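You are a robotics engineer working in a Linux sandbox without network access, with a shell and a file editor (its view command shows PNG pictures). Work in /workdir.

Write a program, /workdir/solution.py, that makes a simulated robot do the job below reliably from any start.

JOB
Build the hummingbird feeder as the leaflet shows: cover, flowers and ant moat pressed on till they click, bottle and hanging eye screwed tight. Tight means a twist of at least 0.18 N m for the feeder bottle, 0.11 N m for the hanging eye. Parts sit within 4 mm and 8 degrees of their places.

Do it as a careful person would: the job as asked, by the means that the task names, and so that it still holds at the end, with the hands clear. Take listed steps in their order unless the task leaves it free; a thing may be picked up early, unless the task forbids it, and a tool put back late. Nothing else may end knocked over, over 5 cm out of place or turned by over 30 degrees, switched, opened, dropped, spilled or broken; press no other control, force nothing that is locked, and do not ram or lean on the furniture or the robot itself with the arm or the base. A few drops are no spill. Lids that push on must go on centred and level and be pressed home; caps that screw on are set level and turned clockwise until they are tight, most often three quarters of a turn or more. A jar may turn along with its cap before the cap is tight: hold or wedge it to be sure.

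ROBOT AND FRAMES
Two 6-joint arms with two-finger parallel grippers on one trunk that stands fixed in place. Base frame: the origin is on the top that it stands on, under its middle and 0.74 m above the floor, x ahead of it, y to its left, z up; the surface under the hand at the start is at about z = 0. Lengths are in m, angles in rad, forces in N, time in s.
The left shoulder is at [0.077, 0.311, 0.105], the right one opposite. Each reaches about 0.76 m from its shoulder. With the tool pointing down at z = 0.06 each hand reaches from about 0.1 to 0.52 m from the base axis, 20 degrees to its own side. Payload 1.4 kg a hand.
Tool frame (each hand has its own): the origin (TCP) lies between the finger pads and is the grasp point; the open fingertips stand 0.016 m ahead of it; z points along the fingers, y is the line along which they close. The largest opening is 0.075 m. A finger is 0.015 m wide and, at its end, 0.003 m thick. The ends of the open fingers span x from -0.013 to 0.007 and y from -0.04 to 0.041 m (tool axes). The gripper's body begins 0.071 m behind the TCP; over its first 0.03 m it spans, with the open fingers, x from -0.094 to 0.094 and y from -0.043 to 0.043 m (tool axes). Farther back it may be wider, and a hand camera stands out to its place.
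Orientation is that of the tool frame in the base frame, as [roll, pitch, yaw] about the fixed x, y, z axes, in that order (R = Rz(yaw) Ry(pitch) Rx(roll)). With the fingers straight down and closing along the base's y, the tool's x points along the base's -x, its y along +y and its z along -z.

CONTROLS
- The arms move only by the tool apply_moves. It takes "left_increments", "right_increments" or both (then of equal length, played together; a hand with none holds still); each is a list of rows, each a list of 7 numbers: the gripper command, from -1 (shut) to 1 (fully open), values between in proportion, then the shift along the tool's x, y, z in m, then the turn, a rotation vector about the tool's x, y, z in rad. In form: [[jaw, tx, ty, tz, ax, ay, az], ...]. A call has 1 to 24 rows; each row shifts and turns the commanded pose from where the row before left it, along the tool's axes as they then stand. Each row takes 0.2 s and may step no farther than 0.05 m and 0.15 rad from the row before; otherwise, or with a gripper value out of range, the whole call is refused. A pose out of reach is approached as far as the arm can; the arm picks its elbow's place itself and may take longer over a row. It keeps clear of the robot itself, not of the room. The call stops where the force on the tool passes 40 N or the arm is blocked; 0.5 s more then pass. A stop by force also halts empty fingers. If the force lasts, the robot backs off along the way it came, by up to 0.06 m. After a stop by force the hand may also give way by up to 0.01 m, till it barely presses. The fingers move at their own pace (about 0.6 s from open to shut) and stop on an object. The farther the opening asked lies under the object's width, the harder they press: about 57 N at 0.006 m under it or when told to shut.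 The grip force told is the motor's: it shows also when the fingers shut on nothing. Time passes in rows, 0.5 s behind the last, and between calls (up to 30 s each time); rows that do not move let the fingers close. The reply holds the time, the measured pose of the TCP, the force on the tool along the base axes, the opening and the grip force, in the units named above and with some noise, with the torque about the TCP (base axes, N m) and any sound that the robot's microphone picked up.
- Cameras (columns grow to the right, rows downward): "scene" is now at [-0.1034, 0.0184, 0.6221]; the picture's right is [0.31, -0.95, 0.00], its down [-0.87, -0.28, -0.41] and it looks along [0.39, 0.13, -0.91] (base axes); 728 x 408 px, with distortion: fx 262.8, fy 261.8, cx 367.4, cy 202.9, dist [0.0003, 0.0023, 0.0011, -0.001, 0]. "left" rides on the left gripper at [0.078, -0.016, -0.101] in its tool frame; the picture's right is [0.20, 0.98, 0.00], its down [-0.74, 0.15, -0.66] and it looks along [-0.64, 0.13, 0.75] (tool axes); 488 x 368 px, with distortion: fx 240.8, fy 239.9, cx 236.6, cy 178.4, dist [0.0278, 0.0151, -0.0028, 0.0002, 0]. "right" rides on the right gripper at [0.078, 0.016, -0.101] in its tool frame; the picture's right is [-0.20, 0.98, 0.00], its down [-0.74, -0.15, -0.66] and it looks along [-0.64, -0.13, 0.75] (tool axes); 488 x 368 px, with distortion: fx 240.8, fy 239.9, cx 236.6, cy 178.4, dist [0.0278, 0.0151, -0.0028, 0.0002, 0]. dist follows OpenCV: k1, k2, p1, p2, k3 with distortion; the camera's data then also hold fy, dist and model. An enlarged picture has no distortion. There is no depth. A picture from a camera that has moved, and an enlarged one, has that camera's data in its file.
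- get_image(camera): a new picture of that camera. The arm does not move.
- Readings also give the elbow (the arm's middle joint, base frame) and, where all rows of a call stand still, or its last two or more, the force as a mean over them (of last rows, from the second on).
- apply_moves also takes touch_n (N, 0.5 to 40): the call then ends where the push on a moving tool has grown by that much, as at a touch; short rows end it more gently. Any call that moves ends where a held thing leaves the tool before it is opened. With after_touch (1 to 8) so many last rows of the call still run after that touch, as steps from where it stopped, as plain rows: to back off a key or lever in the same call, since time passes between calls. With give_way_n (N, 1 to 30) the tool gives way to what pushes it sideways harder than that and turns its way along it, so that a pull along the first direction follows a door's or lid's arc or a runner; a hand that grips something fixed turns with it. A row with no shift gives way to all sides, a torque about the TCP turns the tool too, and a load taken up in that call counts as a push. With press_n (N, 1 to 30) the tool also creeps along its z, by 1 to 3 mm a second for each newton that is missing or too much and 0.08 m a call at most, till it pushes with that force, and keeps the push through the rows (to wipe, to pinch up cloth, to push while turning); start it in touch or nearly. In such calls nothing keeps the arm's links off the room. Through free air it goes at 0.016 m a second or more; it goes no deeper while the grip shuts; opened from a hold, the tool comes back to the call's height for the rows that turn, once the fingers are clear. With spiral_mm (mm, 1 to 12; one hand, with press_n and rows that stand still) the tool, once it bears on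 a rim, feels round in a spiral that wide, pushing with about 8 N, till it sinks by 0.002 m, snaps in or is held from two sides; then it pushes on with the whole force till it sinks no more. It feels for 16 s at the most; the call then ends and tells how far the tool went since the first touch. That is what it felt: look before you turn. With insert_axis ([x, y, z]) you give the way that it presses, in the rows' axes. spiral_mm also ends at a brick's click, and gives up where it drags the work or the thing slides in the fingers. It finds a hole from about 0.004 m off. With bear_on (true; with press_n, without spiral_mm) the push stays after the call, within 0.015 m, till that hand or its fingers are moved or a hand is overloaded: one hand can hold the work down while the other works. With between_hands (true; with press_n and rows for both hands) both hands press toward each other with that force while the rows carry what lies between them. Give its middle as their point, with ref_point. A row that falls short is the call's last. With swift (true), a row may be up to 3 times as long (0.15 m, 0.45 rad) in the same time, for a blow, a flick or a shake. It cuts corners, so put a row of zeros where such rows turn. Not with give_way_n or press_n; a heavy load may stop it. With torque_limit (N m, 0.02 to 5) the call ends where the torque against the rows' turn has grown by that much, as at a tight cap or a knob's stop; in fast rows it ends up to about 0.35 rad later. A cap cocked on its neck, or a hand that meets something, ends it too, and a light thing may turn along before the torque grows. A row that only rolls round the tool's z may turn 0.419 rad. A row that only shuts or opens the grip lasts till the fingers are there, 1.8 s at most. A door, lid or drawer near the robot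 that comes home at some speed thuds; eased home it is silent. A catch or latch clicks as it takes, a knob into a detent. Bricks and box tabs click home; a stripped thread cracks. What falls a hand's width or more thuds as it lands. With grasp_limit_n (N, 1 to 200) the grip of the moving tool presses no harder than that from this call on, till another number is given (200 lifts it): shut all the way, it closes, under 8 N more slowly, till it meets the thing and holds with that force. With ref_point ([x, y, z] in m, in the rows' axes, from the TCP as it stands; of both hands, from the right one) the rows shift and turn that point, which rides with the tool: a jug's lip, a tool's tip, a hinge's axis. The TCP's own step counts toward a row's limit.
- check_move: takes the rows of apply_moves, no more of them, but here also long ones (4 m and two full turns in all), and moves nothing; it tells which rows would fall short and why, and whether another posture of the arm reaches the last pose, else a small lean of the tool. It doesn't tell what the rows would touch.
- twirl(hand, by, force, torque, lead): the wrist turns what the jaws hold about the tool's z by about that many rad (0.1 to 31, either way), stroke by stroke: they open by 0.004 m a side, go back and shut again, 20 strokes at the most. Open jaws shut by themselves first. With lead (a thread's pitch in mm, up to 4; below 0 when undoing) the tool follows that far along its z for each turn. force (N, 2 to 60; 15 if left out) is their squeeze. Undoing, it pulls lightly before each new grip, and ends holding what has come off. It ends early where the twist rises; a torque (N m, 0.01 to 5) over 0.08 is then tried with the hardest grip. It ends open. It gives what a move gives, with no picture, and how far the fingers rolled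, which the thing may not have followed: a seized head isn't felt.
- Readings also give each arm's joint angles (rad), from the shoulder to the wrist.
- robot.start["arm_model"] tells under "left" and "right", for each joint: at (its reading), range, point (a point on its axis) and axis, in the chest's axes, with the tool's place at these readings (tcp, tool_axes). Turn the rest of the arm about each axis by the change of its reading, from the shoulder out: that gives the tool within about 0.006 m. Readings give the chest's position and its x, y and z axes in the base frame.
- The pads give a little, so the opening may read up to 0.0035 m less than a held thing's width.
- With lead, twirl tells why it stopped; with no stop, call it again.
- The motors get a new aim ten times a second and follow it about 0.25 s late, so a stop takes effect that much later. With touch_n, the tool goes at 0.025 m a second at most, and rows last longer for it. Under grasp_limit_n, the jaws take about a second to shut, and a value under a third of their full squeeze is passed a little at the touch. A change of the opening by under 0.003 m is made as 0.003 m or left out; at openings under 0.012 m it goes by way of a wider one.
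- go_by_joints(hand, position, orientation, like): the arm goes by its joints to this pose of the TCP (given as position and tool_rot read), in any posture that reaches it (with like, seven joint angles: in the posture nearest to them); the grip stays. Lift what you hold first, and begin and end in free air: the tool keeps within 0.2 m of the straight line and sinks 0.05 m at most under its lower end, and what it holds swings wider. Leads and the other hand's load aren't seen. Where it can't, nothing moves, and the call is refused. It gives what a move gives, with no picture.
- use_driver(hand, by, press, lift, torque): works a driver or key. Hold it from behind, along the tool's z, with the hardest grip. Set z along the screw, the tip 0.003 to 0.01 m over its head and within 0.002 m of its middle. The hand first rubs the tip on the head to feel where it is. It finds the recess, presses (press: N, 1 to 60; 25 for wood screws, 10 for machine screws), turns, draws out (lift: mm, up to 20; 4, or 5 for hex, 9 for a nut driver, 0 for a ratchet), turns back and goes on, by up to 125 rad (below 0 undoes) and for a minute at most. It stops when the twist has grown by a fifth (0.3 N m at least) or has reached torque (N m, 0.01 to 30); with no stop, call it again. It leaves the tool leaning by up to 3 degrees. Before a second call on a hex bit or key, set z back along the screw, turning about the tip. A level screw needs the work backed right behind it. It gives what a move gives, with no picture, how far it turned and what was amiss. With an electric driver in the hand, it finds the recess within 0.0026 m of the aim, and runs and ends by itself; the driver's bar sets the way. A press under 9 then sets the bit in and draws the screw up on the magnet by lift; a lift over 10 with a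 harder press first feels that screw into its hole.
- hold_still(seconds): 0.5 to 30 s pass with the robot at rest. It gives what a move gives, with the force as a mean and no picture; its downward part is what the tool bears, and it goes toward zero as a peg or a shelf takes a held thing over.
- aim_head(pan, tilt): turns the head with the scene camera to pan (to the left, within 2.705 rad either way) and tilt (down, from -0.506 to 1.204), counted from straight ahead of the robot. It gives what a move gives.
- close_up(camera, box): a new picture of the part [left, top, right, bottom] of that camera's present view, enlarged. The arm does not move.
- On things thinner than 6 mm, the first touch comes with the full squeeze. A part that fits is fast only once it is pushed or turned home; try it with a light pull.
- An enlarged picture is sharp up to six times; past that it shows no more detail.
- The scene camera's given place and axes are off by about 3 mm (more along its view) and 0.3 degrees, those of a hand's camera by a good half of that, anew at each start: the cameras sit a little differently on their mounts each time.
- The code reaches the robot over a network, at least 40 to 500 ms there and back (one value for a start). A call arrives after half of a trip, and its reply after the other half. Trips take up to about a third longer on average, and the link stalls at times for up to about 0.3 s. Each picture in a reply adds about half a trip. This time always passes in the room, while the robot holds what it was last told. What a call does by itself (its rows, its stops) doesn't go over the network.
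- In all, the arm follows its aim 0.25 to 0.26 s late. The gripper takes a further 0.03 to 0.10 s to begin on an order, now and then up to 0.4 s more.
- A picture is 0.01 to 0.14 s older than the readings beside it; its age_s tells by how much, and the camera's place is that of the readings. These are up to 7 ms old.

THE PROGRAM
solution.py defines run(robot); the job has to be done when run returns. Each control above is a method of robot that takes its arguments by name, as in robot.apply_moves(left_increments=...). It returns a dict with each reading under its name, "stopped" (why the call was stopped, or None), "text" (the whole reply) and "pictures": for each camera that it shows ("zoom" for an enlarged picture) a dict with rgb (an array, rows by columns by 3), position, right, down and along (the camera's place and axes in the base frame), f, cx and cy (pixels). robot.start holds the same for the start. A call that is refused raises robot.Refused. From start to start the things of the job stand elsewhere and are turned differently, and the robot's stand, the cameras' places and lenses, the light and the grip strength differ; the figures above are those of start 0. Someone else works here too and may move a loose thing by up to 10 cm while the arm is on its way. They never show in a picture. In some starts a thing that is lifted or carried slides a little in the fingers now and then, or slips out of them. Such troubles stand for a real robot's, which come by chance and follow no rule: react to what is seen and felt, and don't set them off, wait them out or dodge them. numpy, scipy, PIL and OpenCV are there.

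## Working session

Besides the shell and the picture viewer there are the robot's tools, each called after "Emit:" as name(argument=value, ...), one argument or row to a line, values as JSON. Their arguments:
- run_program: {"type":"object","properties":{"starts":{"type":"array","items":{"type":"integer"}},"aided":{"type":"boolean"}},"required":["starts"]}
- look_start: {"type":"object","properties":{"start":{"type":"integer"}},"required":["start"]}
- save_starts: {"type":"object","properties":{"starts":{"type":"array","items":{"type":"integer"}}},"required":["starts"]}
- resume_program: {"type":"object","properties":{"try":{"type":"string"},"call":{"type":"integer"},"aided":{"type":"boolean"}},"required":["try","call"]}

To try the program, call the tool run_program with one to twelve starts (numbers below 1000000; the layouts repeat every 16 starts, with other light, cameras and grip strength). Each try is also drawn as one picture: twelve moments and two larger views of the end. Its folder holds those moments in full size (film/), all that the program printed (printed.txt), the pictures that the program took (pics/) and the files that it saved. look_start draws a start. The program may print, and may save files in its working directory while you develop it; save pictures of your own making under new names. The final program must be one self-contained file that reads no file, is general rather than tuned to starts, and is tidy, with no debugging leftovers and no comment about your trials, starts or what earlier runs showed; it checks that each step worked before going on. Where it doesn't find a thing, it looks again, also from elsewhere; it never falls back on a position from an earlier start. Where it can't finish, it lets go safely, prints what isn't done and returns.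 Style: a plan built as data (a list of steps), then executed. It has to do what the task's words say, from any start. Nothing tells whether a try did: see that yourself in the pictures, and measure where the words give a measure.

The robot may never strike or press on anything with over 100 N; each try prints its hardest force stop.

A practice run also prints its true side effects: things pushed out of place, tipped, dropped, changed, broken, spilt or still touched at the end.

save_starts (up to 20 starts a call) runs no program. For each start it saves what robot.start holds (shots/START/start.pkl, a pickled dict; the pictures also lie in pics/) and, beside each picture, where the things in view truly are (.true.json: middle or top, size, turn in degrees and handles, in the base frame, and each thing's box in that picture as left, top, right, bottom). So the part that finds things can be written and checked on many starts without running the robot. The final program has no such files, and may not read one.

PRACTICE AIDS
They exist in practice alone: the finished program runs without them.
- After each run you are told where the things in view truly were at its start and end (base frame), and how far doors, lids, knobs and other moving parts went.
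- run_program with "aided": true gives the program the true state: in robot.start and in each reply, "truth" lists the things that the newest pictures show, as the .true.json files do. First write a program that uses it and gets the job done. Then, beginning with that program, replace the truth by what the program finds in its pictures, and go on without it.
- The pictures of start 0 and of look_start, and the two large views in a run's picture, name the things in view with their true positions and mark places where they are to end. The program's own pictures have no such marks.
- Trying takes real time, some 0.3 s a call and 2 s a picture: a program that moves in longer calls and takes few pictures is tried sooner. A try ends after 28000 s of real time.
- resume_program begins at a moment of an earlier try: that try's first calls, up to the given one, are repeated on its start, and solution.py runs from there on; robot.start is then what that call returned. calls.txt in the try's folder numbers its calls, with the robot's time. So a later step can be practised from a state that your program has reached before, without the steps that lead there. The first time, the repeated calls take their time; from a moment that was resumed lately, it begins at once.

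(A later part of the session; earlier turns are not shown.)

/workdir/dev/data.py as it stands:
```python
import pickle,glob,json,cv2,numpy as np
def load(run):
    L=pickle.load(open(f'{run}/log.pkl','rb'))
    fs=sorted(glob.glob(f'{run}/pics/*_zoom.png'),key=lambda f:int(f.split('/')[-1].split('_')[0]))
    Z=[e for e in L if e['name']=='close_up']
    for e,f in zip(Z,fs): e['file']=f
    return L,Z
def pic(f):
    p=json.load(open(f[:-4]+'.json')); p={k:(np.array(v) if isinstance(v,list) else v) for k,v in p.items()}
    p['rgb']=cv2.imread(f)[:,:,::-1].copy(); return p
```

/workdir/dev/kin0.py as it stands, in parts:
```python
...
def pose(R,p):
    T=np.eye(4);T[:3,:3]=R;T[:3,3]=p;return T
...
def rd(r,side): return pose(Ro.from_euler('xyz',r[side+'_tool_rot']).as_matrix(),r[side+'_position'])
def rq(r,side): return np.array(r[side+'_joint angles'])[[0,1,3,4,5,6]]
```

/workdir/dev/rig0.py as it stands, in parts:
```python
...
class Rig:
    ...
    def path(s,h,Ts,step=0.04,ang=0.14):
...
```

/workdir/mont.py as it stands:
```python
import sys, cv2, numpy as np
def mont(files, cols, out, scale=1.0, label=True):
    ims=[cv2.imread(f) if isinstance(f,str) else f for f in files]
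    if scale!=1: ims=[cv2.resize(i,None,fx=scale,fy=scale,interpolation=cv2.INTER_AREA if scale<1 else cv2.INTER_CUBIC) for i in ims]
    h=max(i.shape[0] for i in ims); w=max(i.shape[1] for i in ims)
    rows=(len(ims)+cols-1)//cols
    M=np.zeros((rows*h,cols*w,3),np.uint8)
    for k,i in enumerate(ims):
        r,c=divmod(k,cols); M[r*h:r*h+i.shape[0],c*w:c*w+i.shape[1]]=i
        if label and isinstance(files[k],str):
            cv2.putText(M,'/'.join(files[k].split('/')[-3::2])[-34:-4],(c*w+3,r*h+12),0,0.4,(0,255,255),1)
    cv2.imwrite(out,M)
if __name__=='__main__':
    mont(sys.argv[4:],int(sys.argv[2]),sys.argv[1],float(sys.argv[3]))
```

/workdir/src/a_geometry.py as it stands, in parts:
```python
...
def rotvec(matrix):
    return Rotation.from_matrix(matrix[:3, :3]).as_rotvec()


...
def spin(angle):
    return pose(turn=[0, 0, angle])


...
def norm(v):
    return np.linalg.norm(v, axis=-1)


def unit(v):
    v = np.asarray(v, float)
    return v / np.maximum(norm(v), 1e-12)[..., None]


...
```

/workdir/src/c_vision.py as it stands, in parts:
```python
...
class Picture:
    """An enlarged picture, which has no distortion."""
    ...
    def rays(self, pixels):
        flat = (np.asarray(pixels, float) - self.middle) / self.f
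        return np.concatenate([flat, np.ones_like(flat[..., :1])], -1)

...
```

View /workdir/start0/pics/000_scene.png

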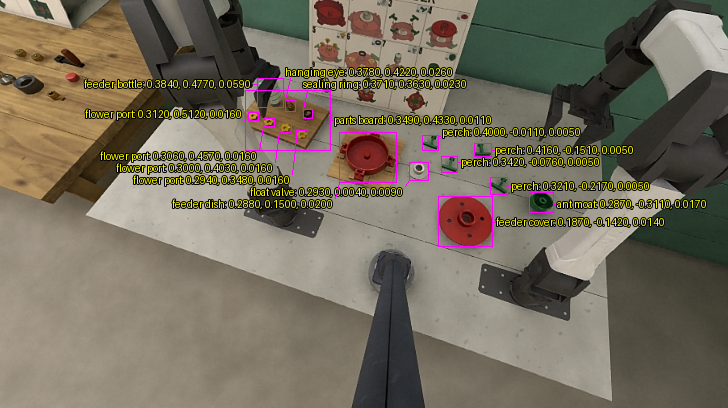

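View /workdir/tmp/a.png

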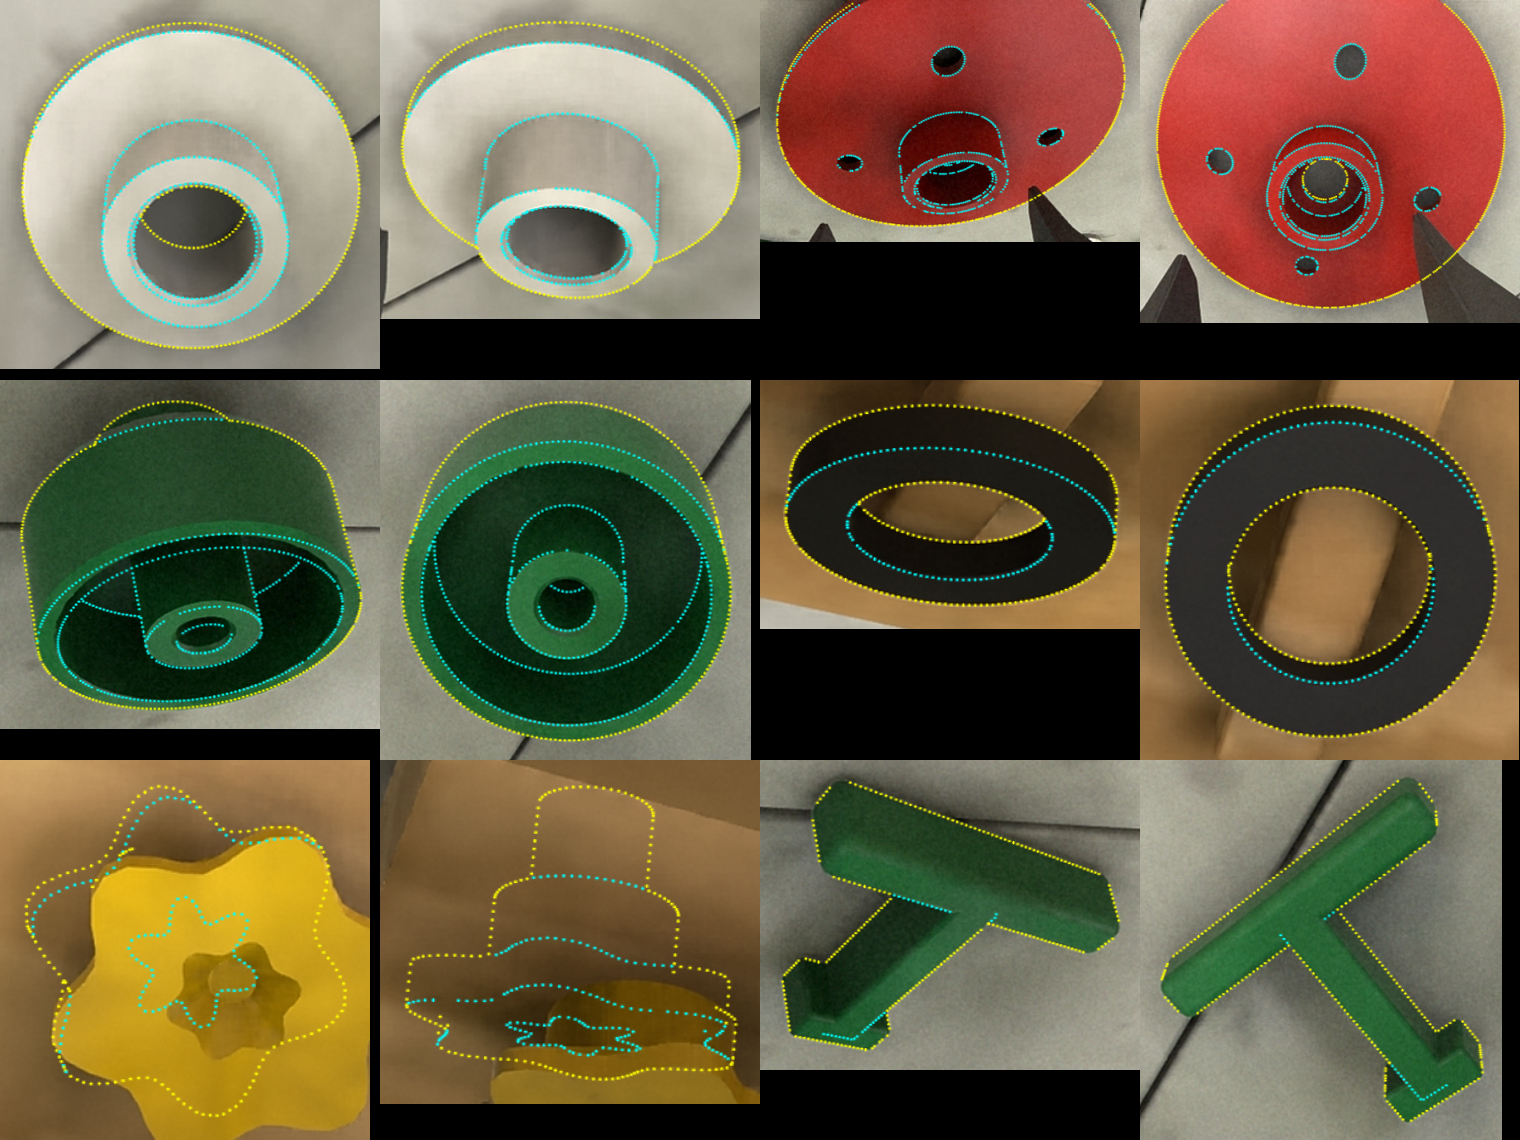

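```bash
cd /workdir && cat tmp/a.py; echo ------; cat tmp/b.py | head -80; python3 -c "
import sys;sys.path.insert(0,'dev')
from data import *
L,Z=load('runs/005_start0')
print([(e['tag'],e['file'].split('/')[-1][:3],e['args']['camera']) for e in Z])"
```

```text
import sys;sys.path[:0]=['/workdir/dev']
from models0 import *
from ba import *
L,Z=load('runs/005_start0');th={}
for t in L[0]['reply']['truth']: th.setdefault(t['name'].split()[-1],[]).append(t)
ims=[];R={}
for tag,key,ix,make,p,fix,yaw0 in (('valve','valve',0,valve,VALVE,['R'],0),('cover','cover',0,cover,COVER,['R','H','zb'],0),('moat','moat',0,moat,MOAT,['R','H'],0),('ring','ring',0,ring,RING,['R'],0),('flower','port',3,flower,FLOWER,['R','H','rs'],0),('perch','perch',3,perch,PERCH,['wb'],0)):
    t=th[key][ix];W=pose([*t['centre'][:2],t['foot_top_z'][0]])@spin(t['yaw']*DEG+yaw0);sh=make(p)
    if tag=='perch':W=W@pose([-0.0195,0,0])
    V=[]
    for e in Z:
        if e['tag']==tag:
            P=Picture(pic(e['file']));T0=inv(P.told)@W
            if e['args']['camera']=='left':
                Tr=pose(e['reply']['left_position']) if 'left_position' in e['reply'] else pose(apply(P.told,[0,0,0.128]))
                T0=inv(nudge(Tr,np.array([2,8 if tag=='valve' else 3,9,70,15 if tag=='valve' else 55,0])*1e-3)@inv(Tr)@P.told)@W
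            f=search(P,sh,T0,np.diag([0.006]*3+[0.04]*3)**2,0.018,14);V.append(dict(P=P,T=f.pose,e=e))
    print(tag);p=ba(make,p,[k for k in p if k not in fix],V,scales=(5,4,3,2,1.5,1.5,1,1),prior=1);R[tag]=(p,V)
    for v in V[-2:]:
        im=overlay(v['P'],[(make(p),v['T'])],s=1.3,gain=1.3);ims.append(cv2.resize(im,None,fx=380/max(im.shape),fy=380/max(im.shape),interpolation=cv2.INTER_AREA))
pickle.dump(R,open('tmp/parts.pkl','wb'))
mont(ims,4,'tmp/a.png')
------
import sys;sys.path[:0]=['/workdir/dev']
import kin0
from viz import *
W=pose([0.288,0.15,0.006])
B=np.array([9,20,17,14,17,16])*1e-3
def chain(K,q,ex=None):
    T=np.eye(4);F=[]
    for i in range(6):
        w=K.ax[i]*(q[i]-K.q0[i]);R=rot(w)
        if ex is not None:R=rot(ex[i])@R
        T=T@pose(K.pt[i]-R@K.pt[i],R);F.append(T)
    return F
def grav(K,q):
    F=chain(K,q);P=[apply(F[i],K.pt[i]) for i in range(6)];A=[F[i][:3,:3]@K.ax[i] for i in range(6)];T=F[5]@K.T0
    ms=[(1,1.2,(P[1]+P[2])/2),(2,0.85,(P[2]+P[3])/2),(3,0.5,P[3]*.4+.6*apply(T,[-.044,0,-.166])),(5,1.0,apply(T,[-.04,0,-.11]))]
    return np.array([sum(m*A[j]@np.cross(c-P[j],[0,0,-9.81]) for l,m,c in ms if l>=j) for j in range(6)])
for nm,run in (('12','runs/006_start12'),('t5','runs/006_start5')):
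    st,D=pickle.load(open(f'tmp/arm_{nm}.pkl','rb'));K=kin0.Kin(st,'left')
    M=inv(kin0.rd(st,'left'))@Picture(pic(run+'/pics/000_left.png')).told
    D=[d for i,d in enumerate(D) if d['fit'].support>0.6 and (d['tag']=='rand' or i%6==0)]
    for d in D: d['qq']=K.ik(d['told']@inv(M),d['q']);d['g']=grav(K,d['qq'])
    for mode in ('off','sag','axes'):
        pr=np.r_[[.05]*6,[.004]*6,[.002]*3,[.003]*3,[.002 if mode!='off' else 1e-7]*6,[.02 if mode=='axes' else 1e-7]*18]
        def res(x,raw=False):
            x=x*pr;r=[]
            for d in D:
                q=d['qq']+x[:6]-x[6:12]*np.tanh(2*(d['qc']-d['qq'])/B)+x[18:24]*d['g']
                T=chain(K,q,x[24:].reshape(6,3))[5]@K.T0
                r.append(gap(T,W@inv(d['fit'].pose)@inv(nudge(M,x[12:18]))))
            r=np.array(r)
            return r if raw else np.r_[(r/[.0005,.0005,.0005,.003,.003,.003]).ravel(),x/pr]
        s=least_squares(res,np.zeros(len(pr)),loss='soft_l1',f_scale=2,max_nfev=12);x=s.x*pr*1e3
        print(nm,mode,len(D),'rms',np.median(np.abs(res(s.x,True)),0)*1.48e3,'\n  off',x[:6],'back',x[6:12],'cam',x[12:18],'sag',x[18:24])
        if mode=='axes':print(x[24:])
[('dish', '001', 'scene'), ('cover', '002', 'scene'), ('board', '005', 'scene'), ('dish', '007', 'left'), ('dish', '010', 'left'), ('dish', '012', 'left'), ('dish', '014', 'left'), ('dish', '017', 'left'), ('dish', '019', 'left'), ('dish', '021', 'left'), ('dish', '024', 'left'), ('dish', '026', 'left'), ('dish', '028', 'left'), ('dish', '030', 'left'), ('dish', '033', 'left'), ('dish', '035', 'left'), ('dish', '037', 'left'), ('dish', '039', 'left'), ('dish', '042', 'left'), ('dish', '044', 'left'), ('dish', '046', 'left'), ('dish', '048', 'left'), ('dish', '051', 'left'), ('dish', '053', 'left'), ('fing', '056', 'scene'), ('fing',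 '057', 'left'), ('tip', '058', 'left'), ('fing', '062', 'scene'), ('fing', '063', 'left'), ('tip', '064', 'left'), ('fing', '068', 'scene'), ('fing', '069', 'left'), ('tip', '070', 'left'), ('fing', '073', 'scene'), ('fing', '074', 'left'), ('tip', '076', 'left'), ('fing', '079', 'scene'), ('fing', '080', 'left'), ('tip', '081', 'left'), ('fing', '085', 'scene'), ('fing', '086', 'left'), ('tip', '087', 'left'), ('valve', '089', 'left'), ('valve', '092', 'left'), ('flower', '095', 'left'), ('flower', '098', 'left'), ('ring', '099', 'left'), ('ring', '101', 'left'), ('ring', '103', 'left'), ('eye', '104', 'left'), ('eye', '107', 'left'), ('bottle', '108', 'left'), ('bottle', '110', 'left'), ('bottle', '112', 'left'), ('bottle', '114', 'left'), ('perch', '117', 'right'), ('perch', '119', 'right'), ('perch', '122', 'right'), ('moat', '124', 'right'), ('moat', '126', 'right'), ('moat', '129', 'right'), ('cover', '132', 'right'), ('cover', '134', 'right'), ('cover', '136', 'right')]
```

```bash
cd /workdir && P=runs/005_start0/pics; python3 mont.py tmp/b.png 4 0.8 $P/095_zoom.png $P/098_zoom.png $P/104_zoom.png $P/107_zoom.png $P/108_zoom.png $P/110_zoom.png $P/112_zoom.png $P/114_zoom.png $P/057_zoom.png $P/069_zoom.png $P/080_zoom.png $P/081_zoom.png && python3 -c "
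import cv2,numpy as np
for n in ('095','098'):
    im=cv2.imread('$P/%s_zoom.png'%n)[:,:,::-1]
    print(im[30::60,30::70].reshape(6,-1,3).tolist()[2:5])
"
```

```text
[[[75, 72, 61], [108, 81, 45], [175, 140, 19], [174, 140, 21], [106, 82, 54], [143, 111, 73], [143, 111, 72]], [[122, 93, 54], [96, 75, 43], [160, 128, 24], [97, 72, 3], [154, 122, 25], [126, 98, 63], [134, 104, 69]], [[110, 84, 50], [89, 68, 39], [145, 113, 17], [138, 107, 18], [113, 88, 57], [142, 111, 73], [105, 80, 50]]]
[[[78, 76, 65], [93, 72, 43], [84, 63, 35], [86, 64, 37], [98, 74, 45], [113, 86, 54], [128, 97, 63]], [[69, 66, 54], [82, 62, 33], [52, 37, 15], [75, 53, 2], [55, 41, 21], [79, 60, 35], [105, 79, 49]], [[77, 61, 38], [97, 74, 44], [112, 88, 25], [106, 85, 25], [99, 72, 11], [93, 73, 44], [88, 68, 41]]]
```

View /workdir/tmp/b.png

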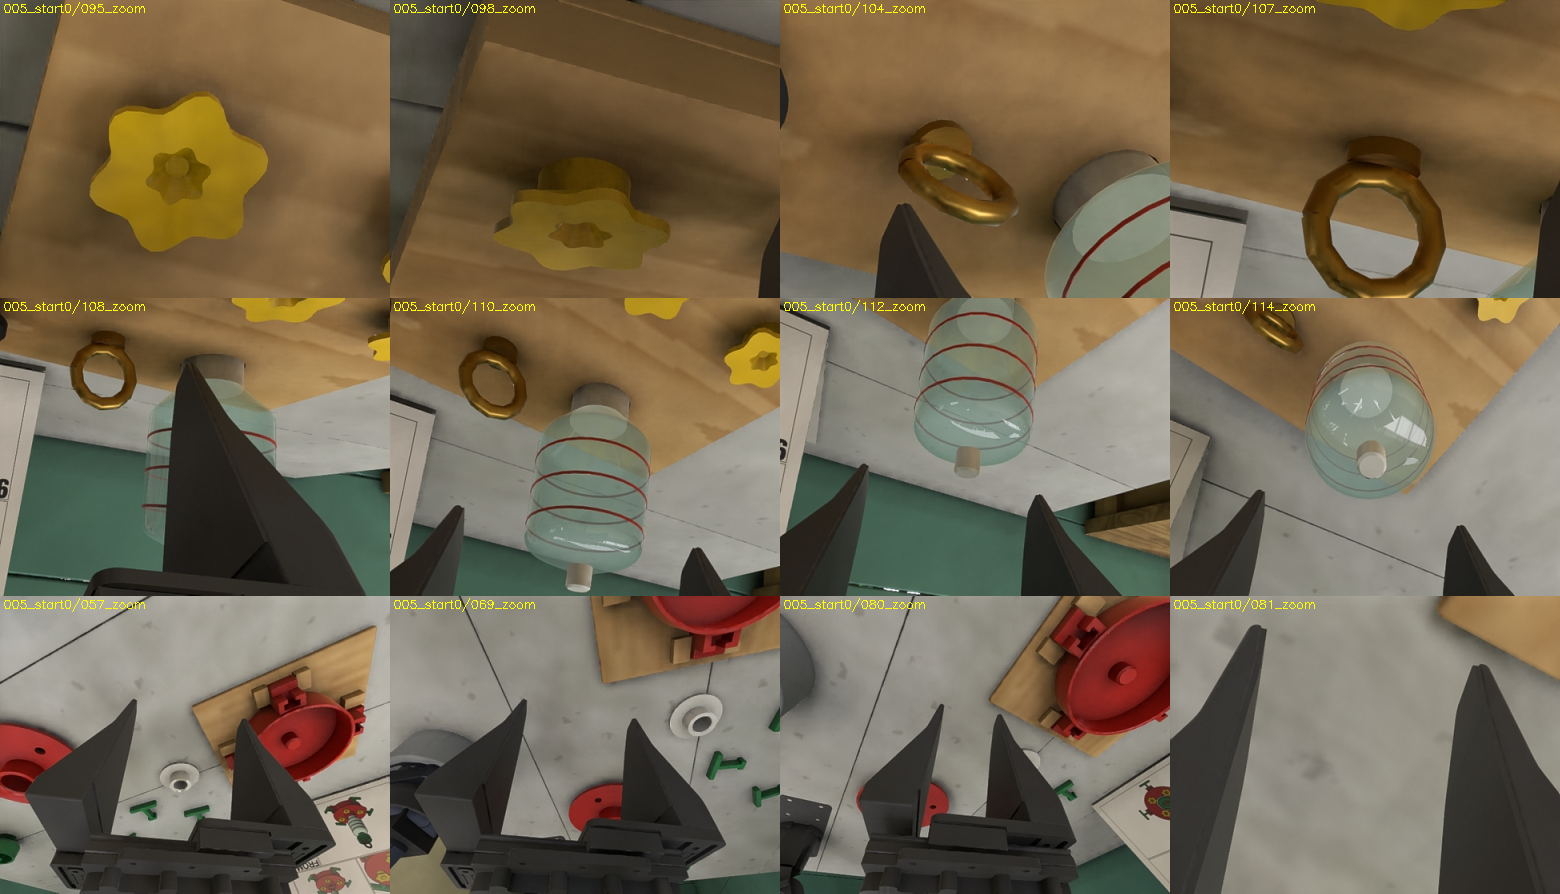

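```bash
cd /workdir && cat > tmp/a.py <<'E'
import sys;sys.path[:0]=['/workdir/dev']
from viz import *
import kin0
L,Z=load('runs/005_start0')
last=None;ims=[]
for e in L:
    if 'left_position' in e['reply']: last=e['reply']
    if e['name']=='close_up' and e['tag'] in('fing','tip'):
        P=Picture(pic(e['file']));T=kin0.rd(last,'left')
        print(e['file'][-12:-9],e['args']['camera'],last['left_grip_width'],(inv(T)@P.told)[:3,3]*1e3,P.f,P.middle)
        if e['args']['camera']=='scene':
            im=(255*(P.rgb[:,130:600,::-1]/255.)**0.6).astype(np.uint8);ims.append(im)
mont(ims,3,'tmp/b.png',1.0)
E
python3 tmp/a.py
```

```text
056 scene 0.0749 [ 208.49 -171.3  -542.57] 1272.0 [246.4 276.4]
057 left 0.0749 [ 77.64 -16.74 -99.62] 247.8 [236.9 179.1]
058 left 0.0749 [ 77.64 -16.74 -99.62] 919.7 [249.6 228.9]
062 scene 0.0749 [ 205.27  170.65 -542.38] 1272.0 [246.4 276.4]
063 left 0.0749 [ 77.61 -16.8  -99.08] 247.8 [236.9 179.1]
064 left 0.0749 [ 77.61 -16.8  -99.08] 934.5 [234.1 216. ]
068 scene 0.0749 [-127.09 -234.87 -544.99] 1272.0 [246.4 276.4]
069 left 0.0749 [ 77.85 -16.49 -99.49] 247.8 [236.9 179.1]
070 left 0.0749 [ 77.85 -16.49 -99.49] 927.4 [262.9 217.6]
073 scene 0.0 [-127.63 -234.36 -544.43] 1272.0 [246.4 276.4]
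074 left 0.0 [ 77.48 -16.73 -99.46] 247.8 [236.9 179.1]
076 left 0.0 [ 77.48 -16.73 -99.46] 919.7 [257.  219.2]
079 scene 0.038 [  54.17 -256.27 -542.9 ] 1272.0 [246.4 276.4]
080 left 0.038 [ 77.48 -16.8  -99.25] 247.8 [236.9 179.1]
081 left 0.038 [ 77.48 -16.8  -99.25] 956.7 [243.9 208.8]
085 scene 0.0 [ 265.89   24.72 -543.25] 1272.0 [246.4 276.4]
086 left 0.0 [ 77.71 -16.46 -99.51] 247.8 [236.9 179.1]
087 left 0.0 [ 77.71 -16.46 -99.51] 927.4 [228.6 213.9]
```

View /workdir/tmp/b.png

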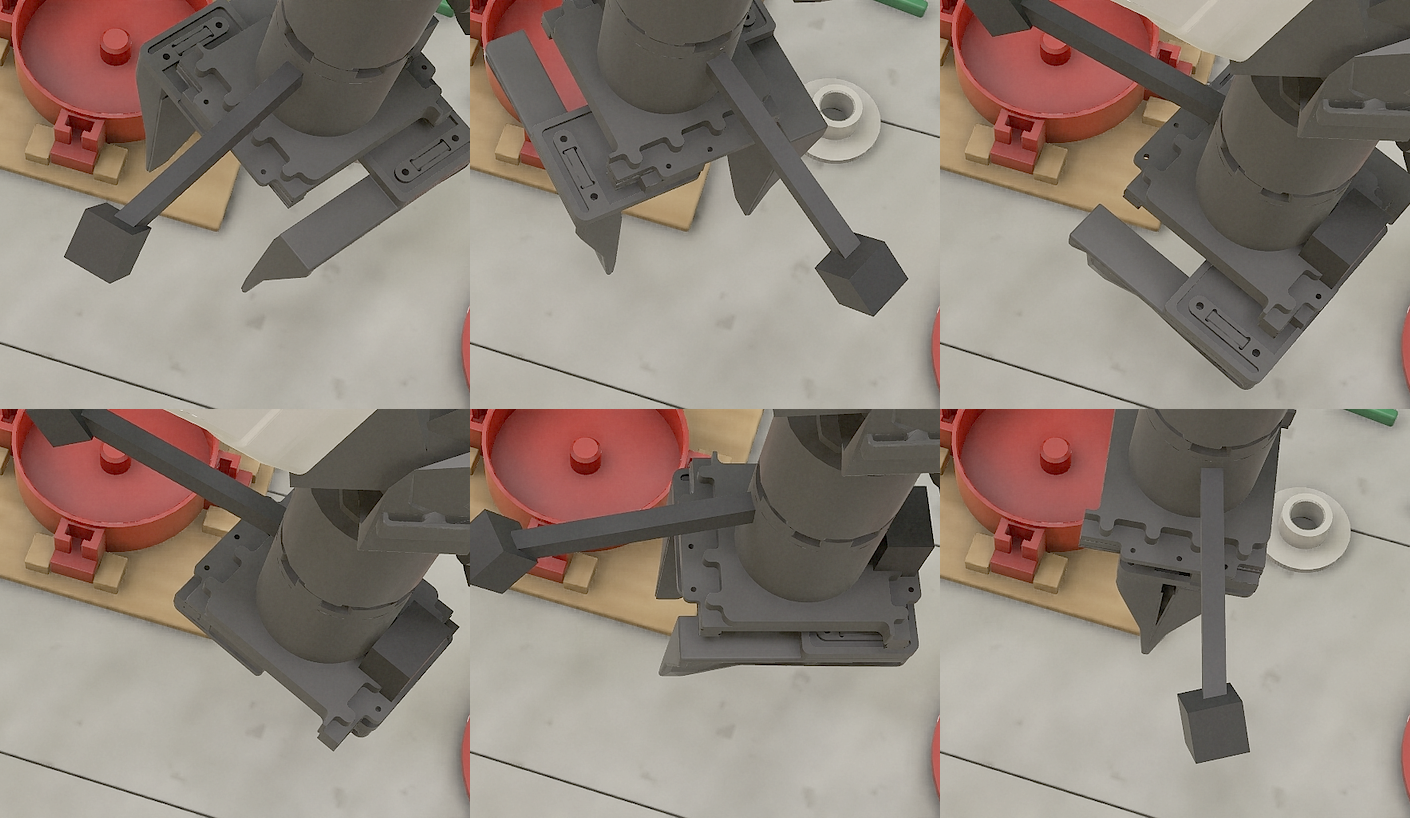

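```bash
cd /workdir && cat > tmp/a.py <<'E'
import sys;sys.path[:0]=['/workdir/dev']
from viz import *
ims=[]
for n in ('069','080','086'):
    im=cv2.imread(f'runs/005_start0/pics/{n}_zoom.png')[110:330,20:430]
    im=cv2.resize((255*np.clip(im/130.,0,1)**0.9).astype(np.uint8),None,fx=2,fy=2,interpolation=cv2.INTER_CUBIC)
    ims.append(im)
    n2={'069':'070','080':'081','086':'087'}[n]
    im=cv2.imread(f'runs/005_start0/pics/{n2}_zoom.png');im=(255*np.clip(im/130.,0,1)**0.9).astype(np.uint8)
    ims[-1]=np.hstack([ims[-1],np.pad(im,((0,440-im.shape[0]),(0,490-im.shape[1]),(0,0)))])
cv2.imwrite('tmp/b.png',np.vstack(ims))
E
python3 tmp/a.py
```

```text
(no output)
```

View /workdir/tmp/b.png

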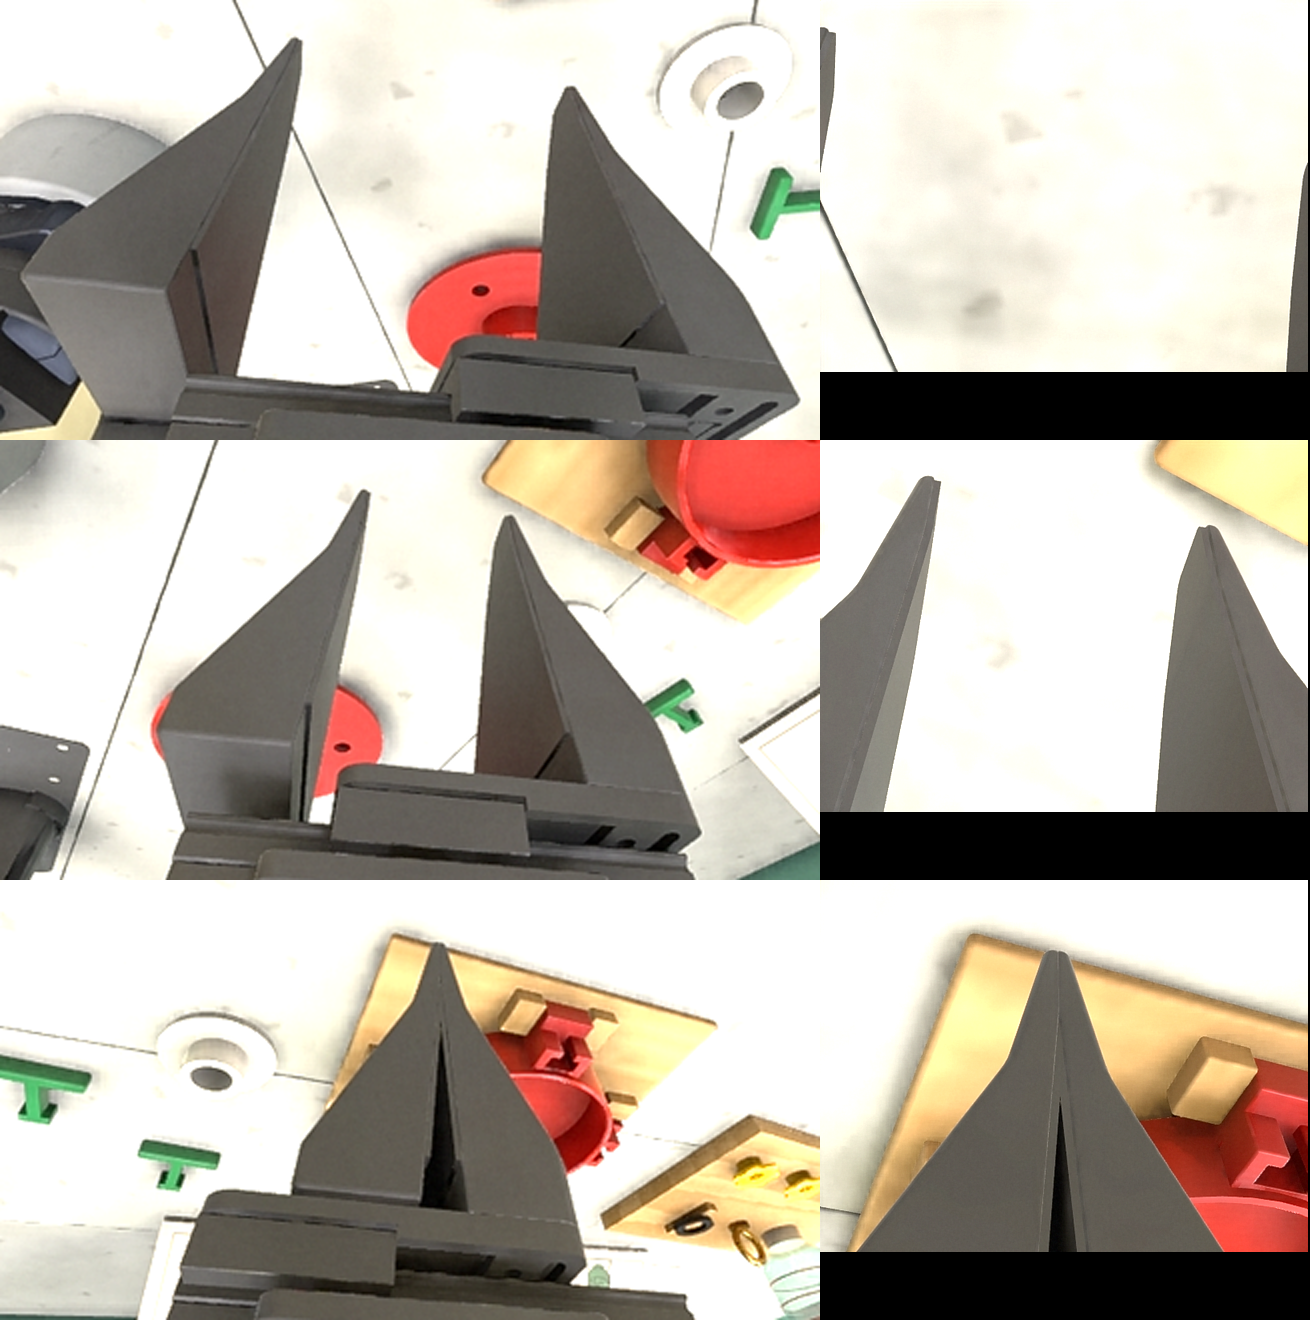

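```bash
cd /workdir && cat > tmp/a.py <<'E'
import sys;sys.path[:0]=['/workdir/dev']
from viz import *
import kin0
for s in (0,5,12):
  st=pickle.load(open(f'shots/{s}/start.pkl','rb'))
  for h in ('left','right'):
    M=inv(kin0.rd(st,h))@Picture(st['pictures'][h]).told;print(s,h,M[:3,3]*1e3,rotvec(M)*1e3)
st=pickle.load(open(f'shots/0/start.pkl','rb'));M=inv(kin0.rd(st,'left'))@Picture(st['pictures']['left']).told
P=Picture(pic('runs/005_start0/pics/069_zoom.png'));W=[.0749,.038,0]
def ray(X,Y):
    r=Y//440;return M[:3,:3]@unit(P.rays([20+(X+.5)/2-.5,110+(Y-440*r+.5)/2-.5])),W[r]/2
pts={'tip_in':([(302,41),(370,493),(438,944)],[(566,88),(505,516),(438,944)]),
'tip_out':([(293,39),(362,490),(432,945)],[(575,88),(514,517),(444,945)]),
'tip_far':([(299,72)],[(554,115),(495,545)]),
'knee':([(243,98),(326,549),(414,1001)],[(616,157),(548,585),(468,1015)]),
'base':([(175,690),(302,1142)],[(722,268),(644,710),(546,1152)]),
'base2':([(21,272),(158,724),(295,1180)],[(746,298),(666,742),(563,1185)]),
'basein':([(166,290),(292,742),(421,1200)],[]),
'padend':([(194,250),(307,705)],[(664,302),(568,733)])}
for k,(a,b) in pts.items():
    A=np.zeros((3,3));B=np.zeros(3);RR=[]
    for g,l in((-1,a),(1,b)):
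        for X,Y in l:
            d,w=ray(X,Y);o=M[:3,3]*[1,g,1]-[0,w,0];d=d*[1,g,1];Q=np.eye(3)-np.outer(d,d);A+=Q;B+=Q@o;RR.append((Q,o))
    p=np.linalg.solve(A,B);print(k,p*1e3,np.array([norm(Q@(p-o)) for Q,o in RR])*1e3)
E
python3 tmp/a.py
```

```text
0 left [ 77.49 -16.53 -99.35] [-599.46 -489.3  1303.22]
0 right [  77.26   17.1  -101.35] [-516.02 -634.21 1689.86]
5 left [ 77.29 -16.73 -99.4 ] [-600.38 -486.36 1304.45]
5 right [  77.02   17.16 -101.27] [-516.09 -632.41 1690.13]
12 left [ 77.73 -16.79 -99.32] [-598.47 -488.4  1304.34]
12 right [  77.15   17.16 -101.63] [-515.3  -634.23 1691.07]
tip_in [ 3.62  0.22 19.  ] [0.21 0.21 0.18 0.22 0.14 0.55]
tip_out [ 4.81  2.12 17.27] [0.33 0.49 0.49 0.15 0.27 0.98]
tip_far [-7.71  1.01 20.27] [0.14 0.11 0.25]
knee [  5.09   7.01 -10.51] [0.48 0.71 0.84 0.49 0.3  0.69]
base [ -0.73  24.63 -42.56] [5.24 3.69 5.28 2.75 2.2 ]
base2 [  3.56  23.97 -53.15] [4.52 3.73 3.3  6.26 3.44 2.  ]
basein [  7.62   4.34 -59.96] [0.24 0.49 0.37]
padend [  4.98   3.92 -50.78] [0.28 0.45 0.52 0.1 ]
```

```bash
cd /workdir && cat > tmp/a.py <<'E'
import sys;sys.path[:0]=['/workdir/dev']
from viz import *
import kin0
L,Z=load('runs/007_start12');s=np.array([1,1,1,-1,1,1])
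for t in ('step','ramp','ease','dither'):
    lag=np.array([(e['qc']['left']-e['q']['left'])*s for e in L if e.get('tag')==t])*1e3
    print(t,'mean',lag.mean(0),'sd',lag.std(0),'sd first4',lag[1:4].std(0))
def fk(q,x,b):
    return pose(b)@spin(q[0])@pose([x[0],0,x[1]],[0,q[1],0])@pose([0,0,x[2]],[0,q[2]-x[3],0])@pose([0,0,x[4]],[0,q[3]+x[3],0])@pose([x[8],0,x[5]],[q[4],0,0])@spin(q[5])@pose([x[6],x[9],x[7]])
x0=np.array([.02,.105,.264,.2402,.2523,.074,.044,.1663,0,0])
for run in ('runs/005_start0','runs/006_start12'):
  L,Z=load(run)
  for h,g in (('left',1),('right',-1)):
    D={tuple(kin0.rq(e['reply'],h)):kin0.rd(e['reply'],h) for e in L if 'left_position' in e['reply']}
    if len(D)<8: continue
    best=None
    for sg in itertools.product((1,-1),repeat=3):
        S=np.array([sg[0],1,1,1,sg[1],sg[2]]);r=np.array([gap(fk((np.array(q)-[0,0,0,0,np.pi/2,0])*S,x0,[.06,.3*g,0]),T) for q,T in D.items()])
        if best is None or np.abs(r).sum()<np.abs(best[1]).sum():best=(S,r)
    print(run,h,len(D),best[0],best[1].mean(0)*1e3,best[1].std(0)*1e3)
for s in (0,1,3,11,15):
    st=pickle.load(open(f'shots/{s}/start.pkl','rb'));print(st['chest position'],[st['arm_model'][h]['point'][0] for h in ('left','right')])
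print(L[3]['reply']['text'])
E
python3 tmp/a.py
```

```text
step mean [ 5.47 10.86 16.11 12.49 15.31 14.12] sd [1.72 4.21 4.93 3.4  0.95 1.74] sd first4 [1.78 2.82 2.18 1.82 0.05 1.97]
ramp mean [ 7.93 16.52 12.96 11.2  17.64 15.9 ] sd [1.27 2.14 2.72 2.49 1.61 2.16] sd first4 [1.83 1.4  2.78 2.04 0.93 1.46]
ease mean [ 9.04 18.44 13.48  8.81 17.79 18.82] sd [1.88 3.38 3.03 3.3  1.83 1.84] sd first4 [0.75 3.37 1.83 1.46 2.22 0.81]
dither mean [  0.66  -4.78 -10.79  -4.89  -2.68   0.25] sd [2.12 2.42 2.68 1.79 1.09 2.02] sd first4 [2.89 1.99 0.09 0.23 0.9  1.44]
runs/005_start0 left 48 [-1  1  1  1 -1 -1] [-0.04 -0.01  0.01 -0.28 -0.37  0.13] [0.24 0.27 0.28 1.05 1.   1.01]
runs/005_start0 right 11 [1 1 1 1 1 1] [-0.06 -0.03 -0.04  0.28  0.14 -0.53] [0.22 0.24 0.29 0.94 1.02 0.9 ]
runs/006_start12 left 163 [-1  1  1  1 -1 -1] [-0.07 -0.04  0.04 -0.13 -0.08 -0.21] [0.21 0.21 0.26 0.89 1.13 0.88]
[-0.0, -0.0001, 0.1049] [[0.06, 0.3, -0.0409], [0.06, -0.3, -0.0409]]
[-0.0001, -0.0001, 0.1047] [[0.06, 0.3, -0.0409], [0.06, -0.3, -0.0409]]
[-0.0001, 0.0001, 0.1051] [[0.06, 0.3, -0.0409], [0.06, -0.3, -0.0409]]
[0.0001, 0.0, 0.105] [[0.06, 0.3, -0.0409], [0.06, -0.3, -0.0409]]
[-0.0001, -0.0, 0.1048] [[0.06, 0.3, -0.0409], [0.06, -0.3, -0.0409]]
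time_s: 1.4
left_position: [0.4007, 0.2925, 0.1377]
left_tool_rot: [-3.126, 0.011, -3.133]
left_ft_force: [-3.0, 0.3, -1.1]
left_moment: [0.02, -0.03, 0.01]
left_grip_width: 0.075
left_finger_force: 0.1
left_joint angles: [0.012, 0.44, 0.0, 1.234, 1.457, 1.555, 0.019]
left_elbow: [0.192, 0.298, 0.344]
right_position: [0.3981, -0.2935, 0.1211]
right_tool_rot: [3.129, -0.019, 3.136]
right_ft_force: [0.7, -0.4, 1.0]
right_moment: [0.01, 0.03, -0.02]
right_grip_width: 0.075
right_finger_force: 0.0
right_joint angles: [0.01, 0.452, 0.0, 1.288, 1.421, 1.559, 0.016]
right_elbow: [0.195, -0.2981, 0.343]
left joints allow a turn about the tool's z of: [2.094, -2.094]
chest position: [0.0, 0.0003, 0.1051]
chest axes: [[1.0, 0.0, 0.0], [0.0, 1.0, 0.0], [0.0, 0.0, 1.0]]
head pan, tilt: [0.188, 1.077]
```

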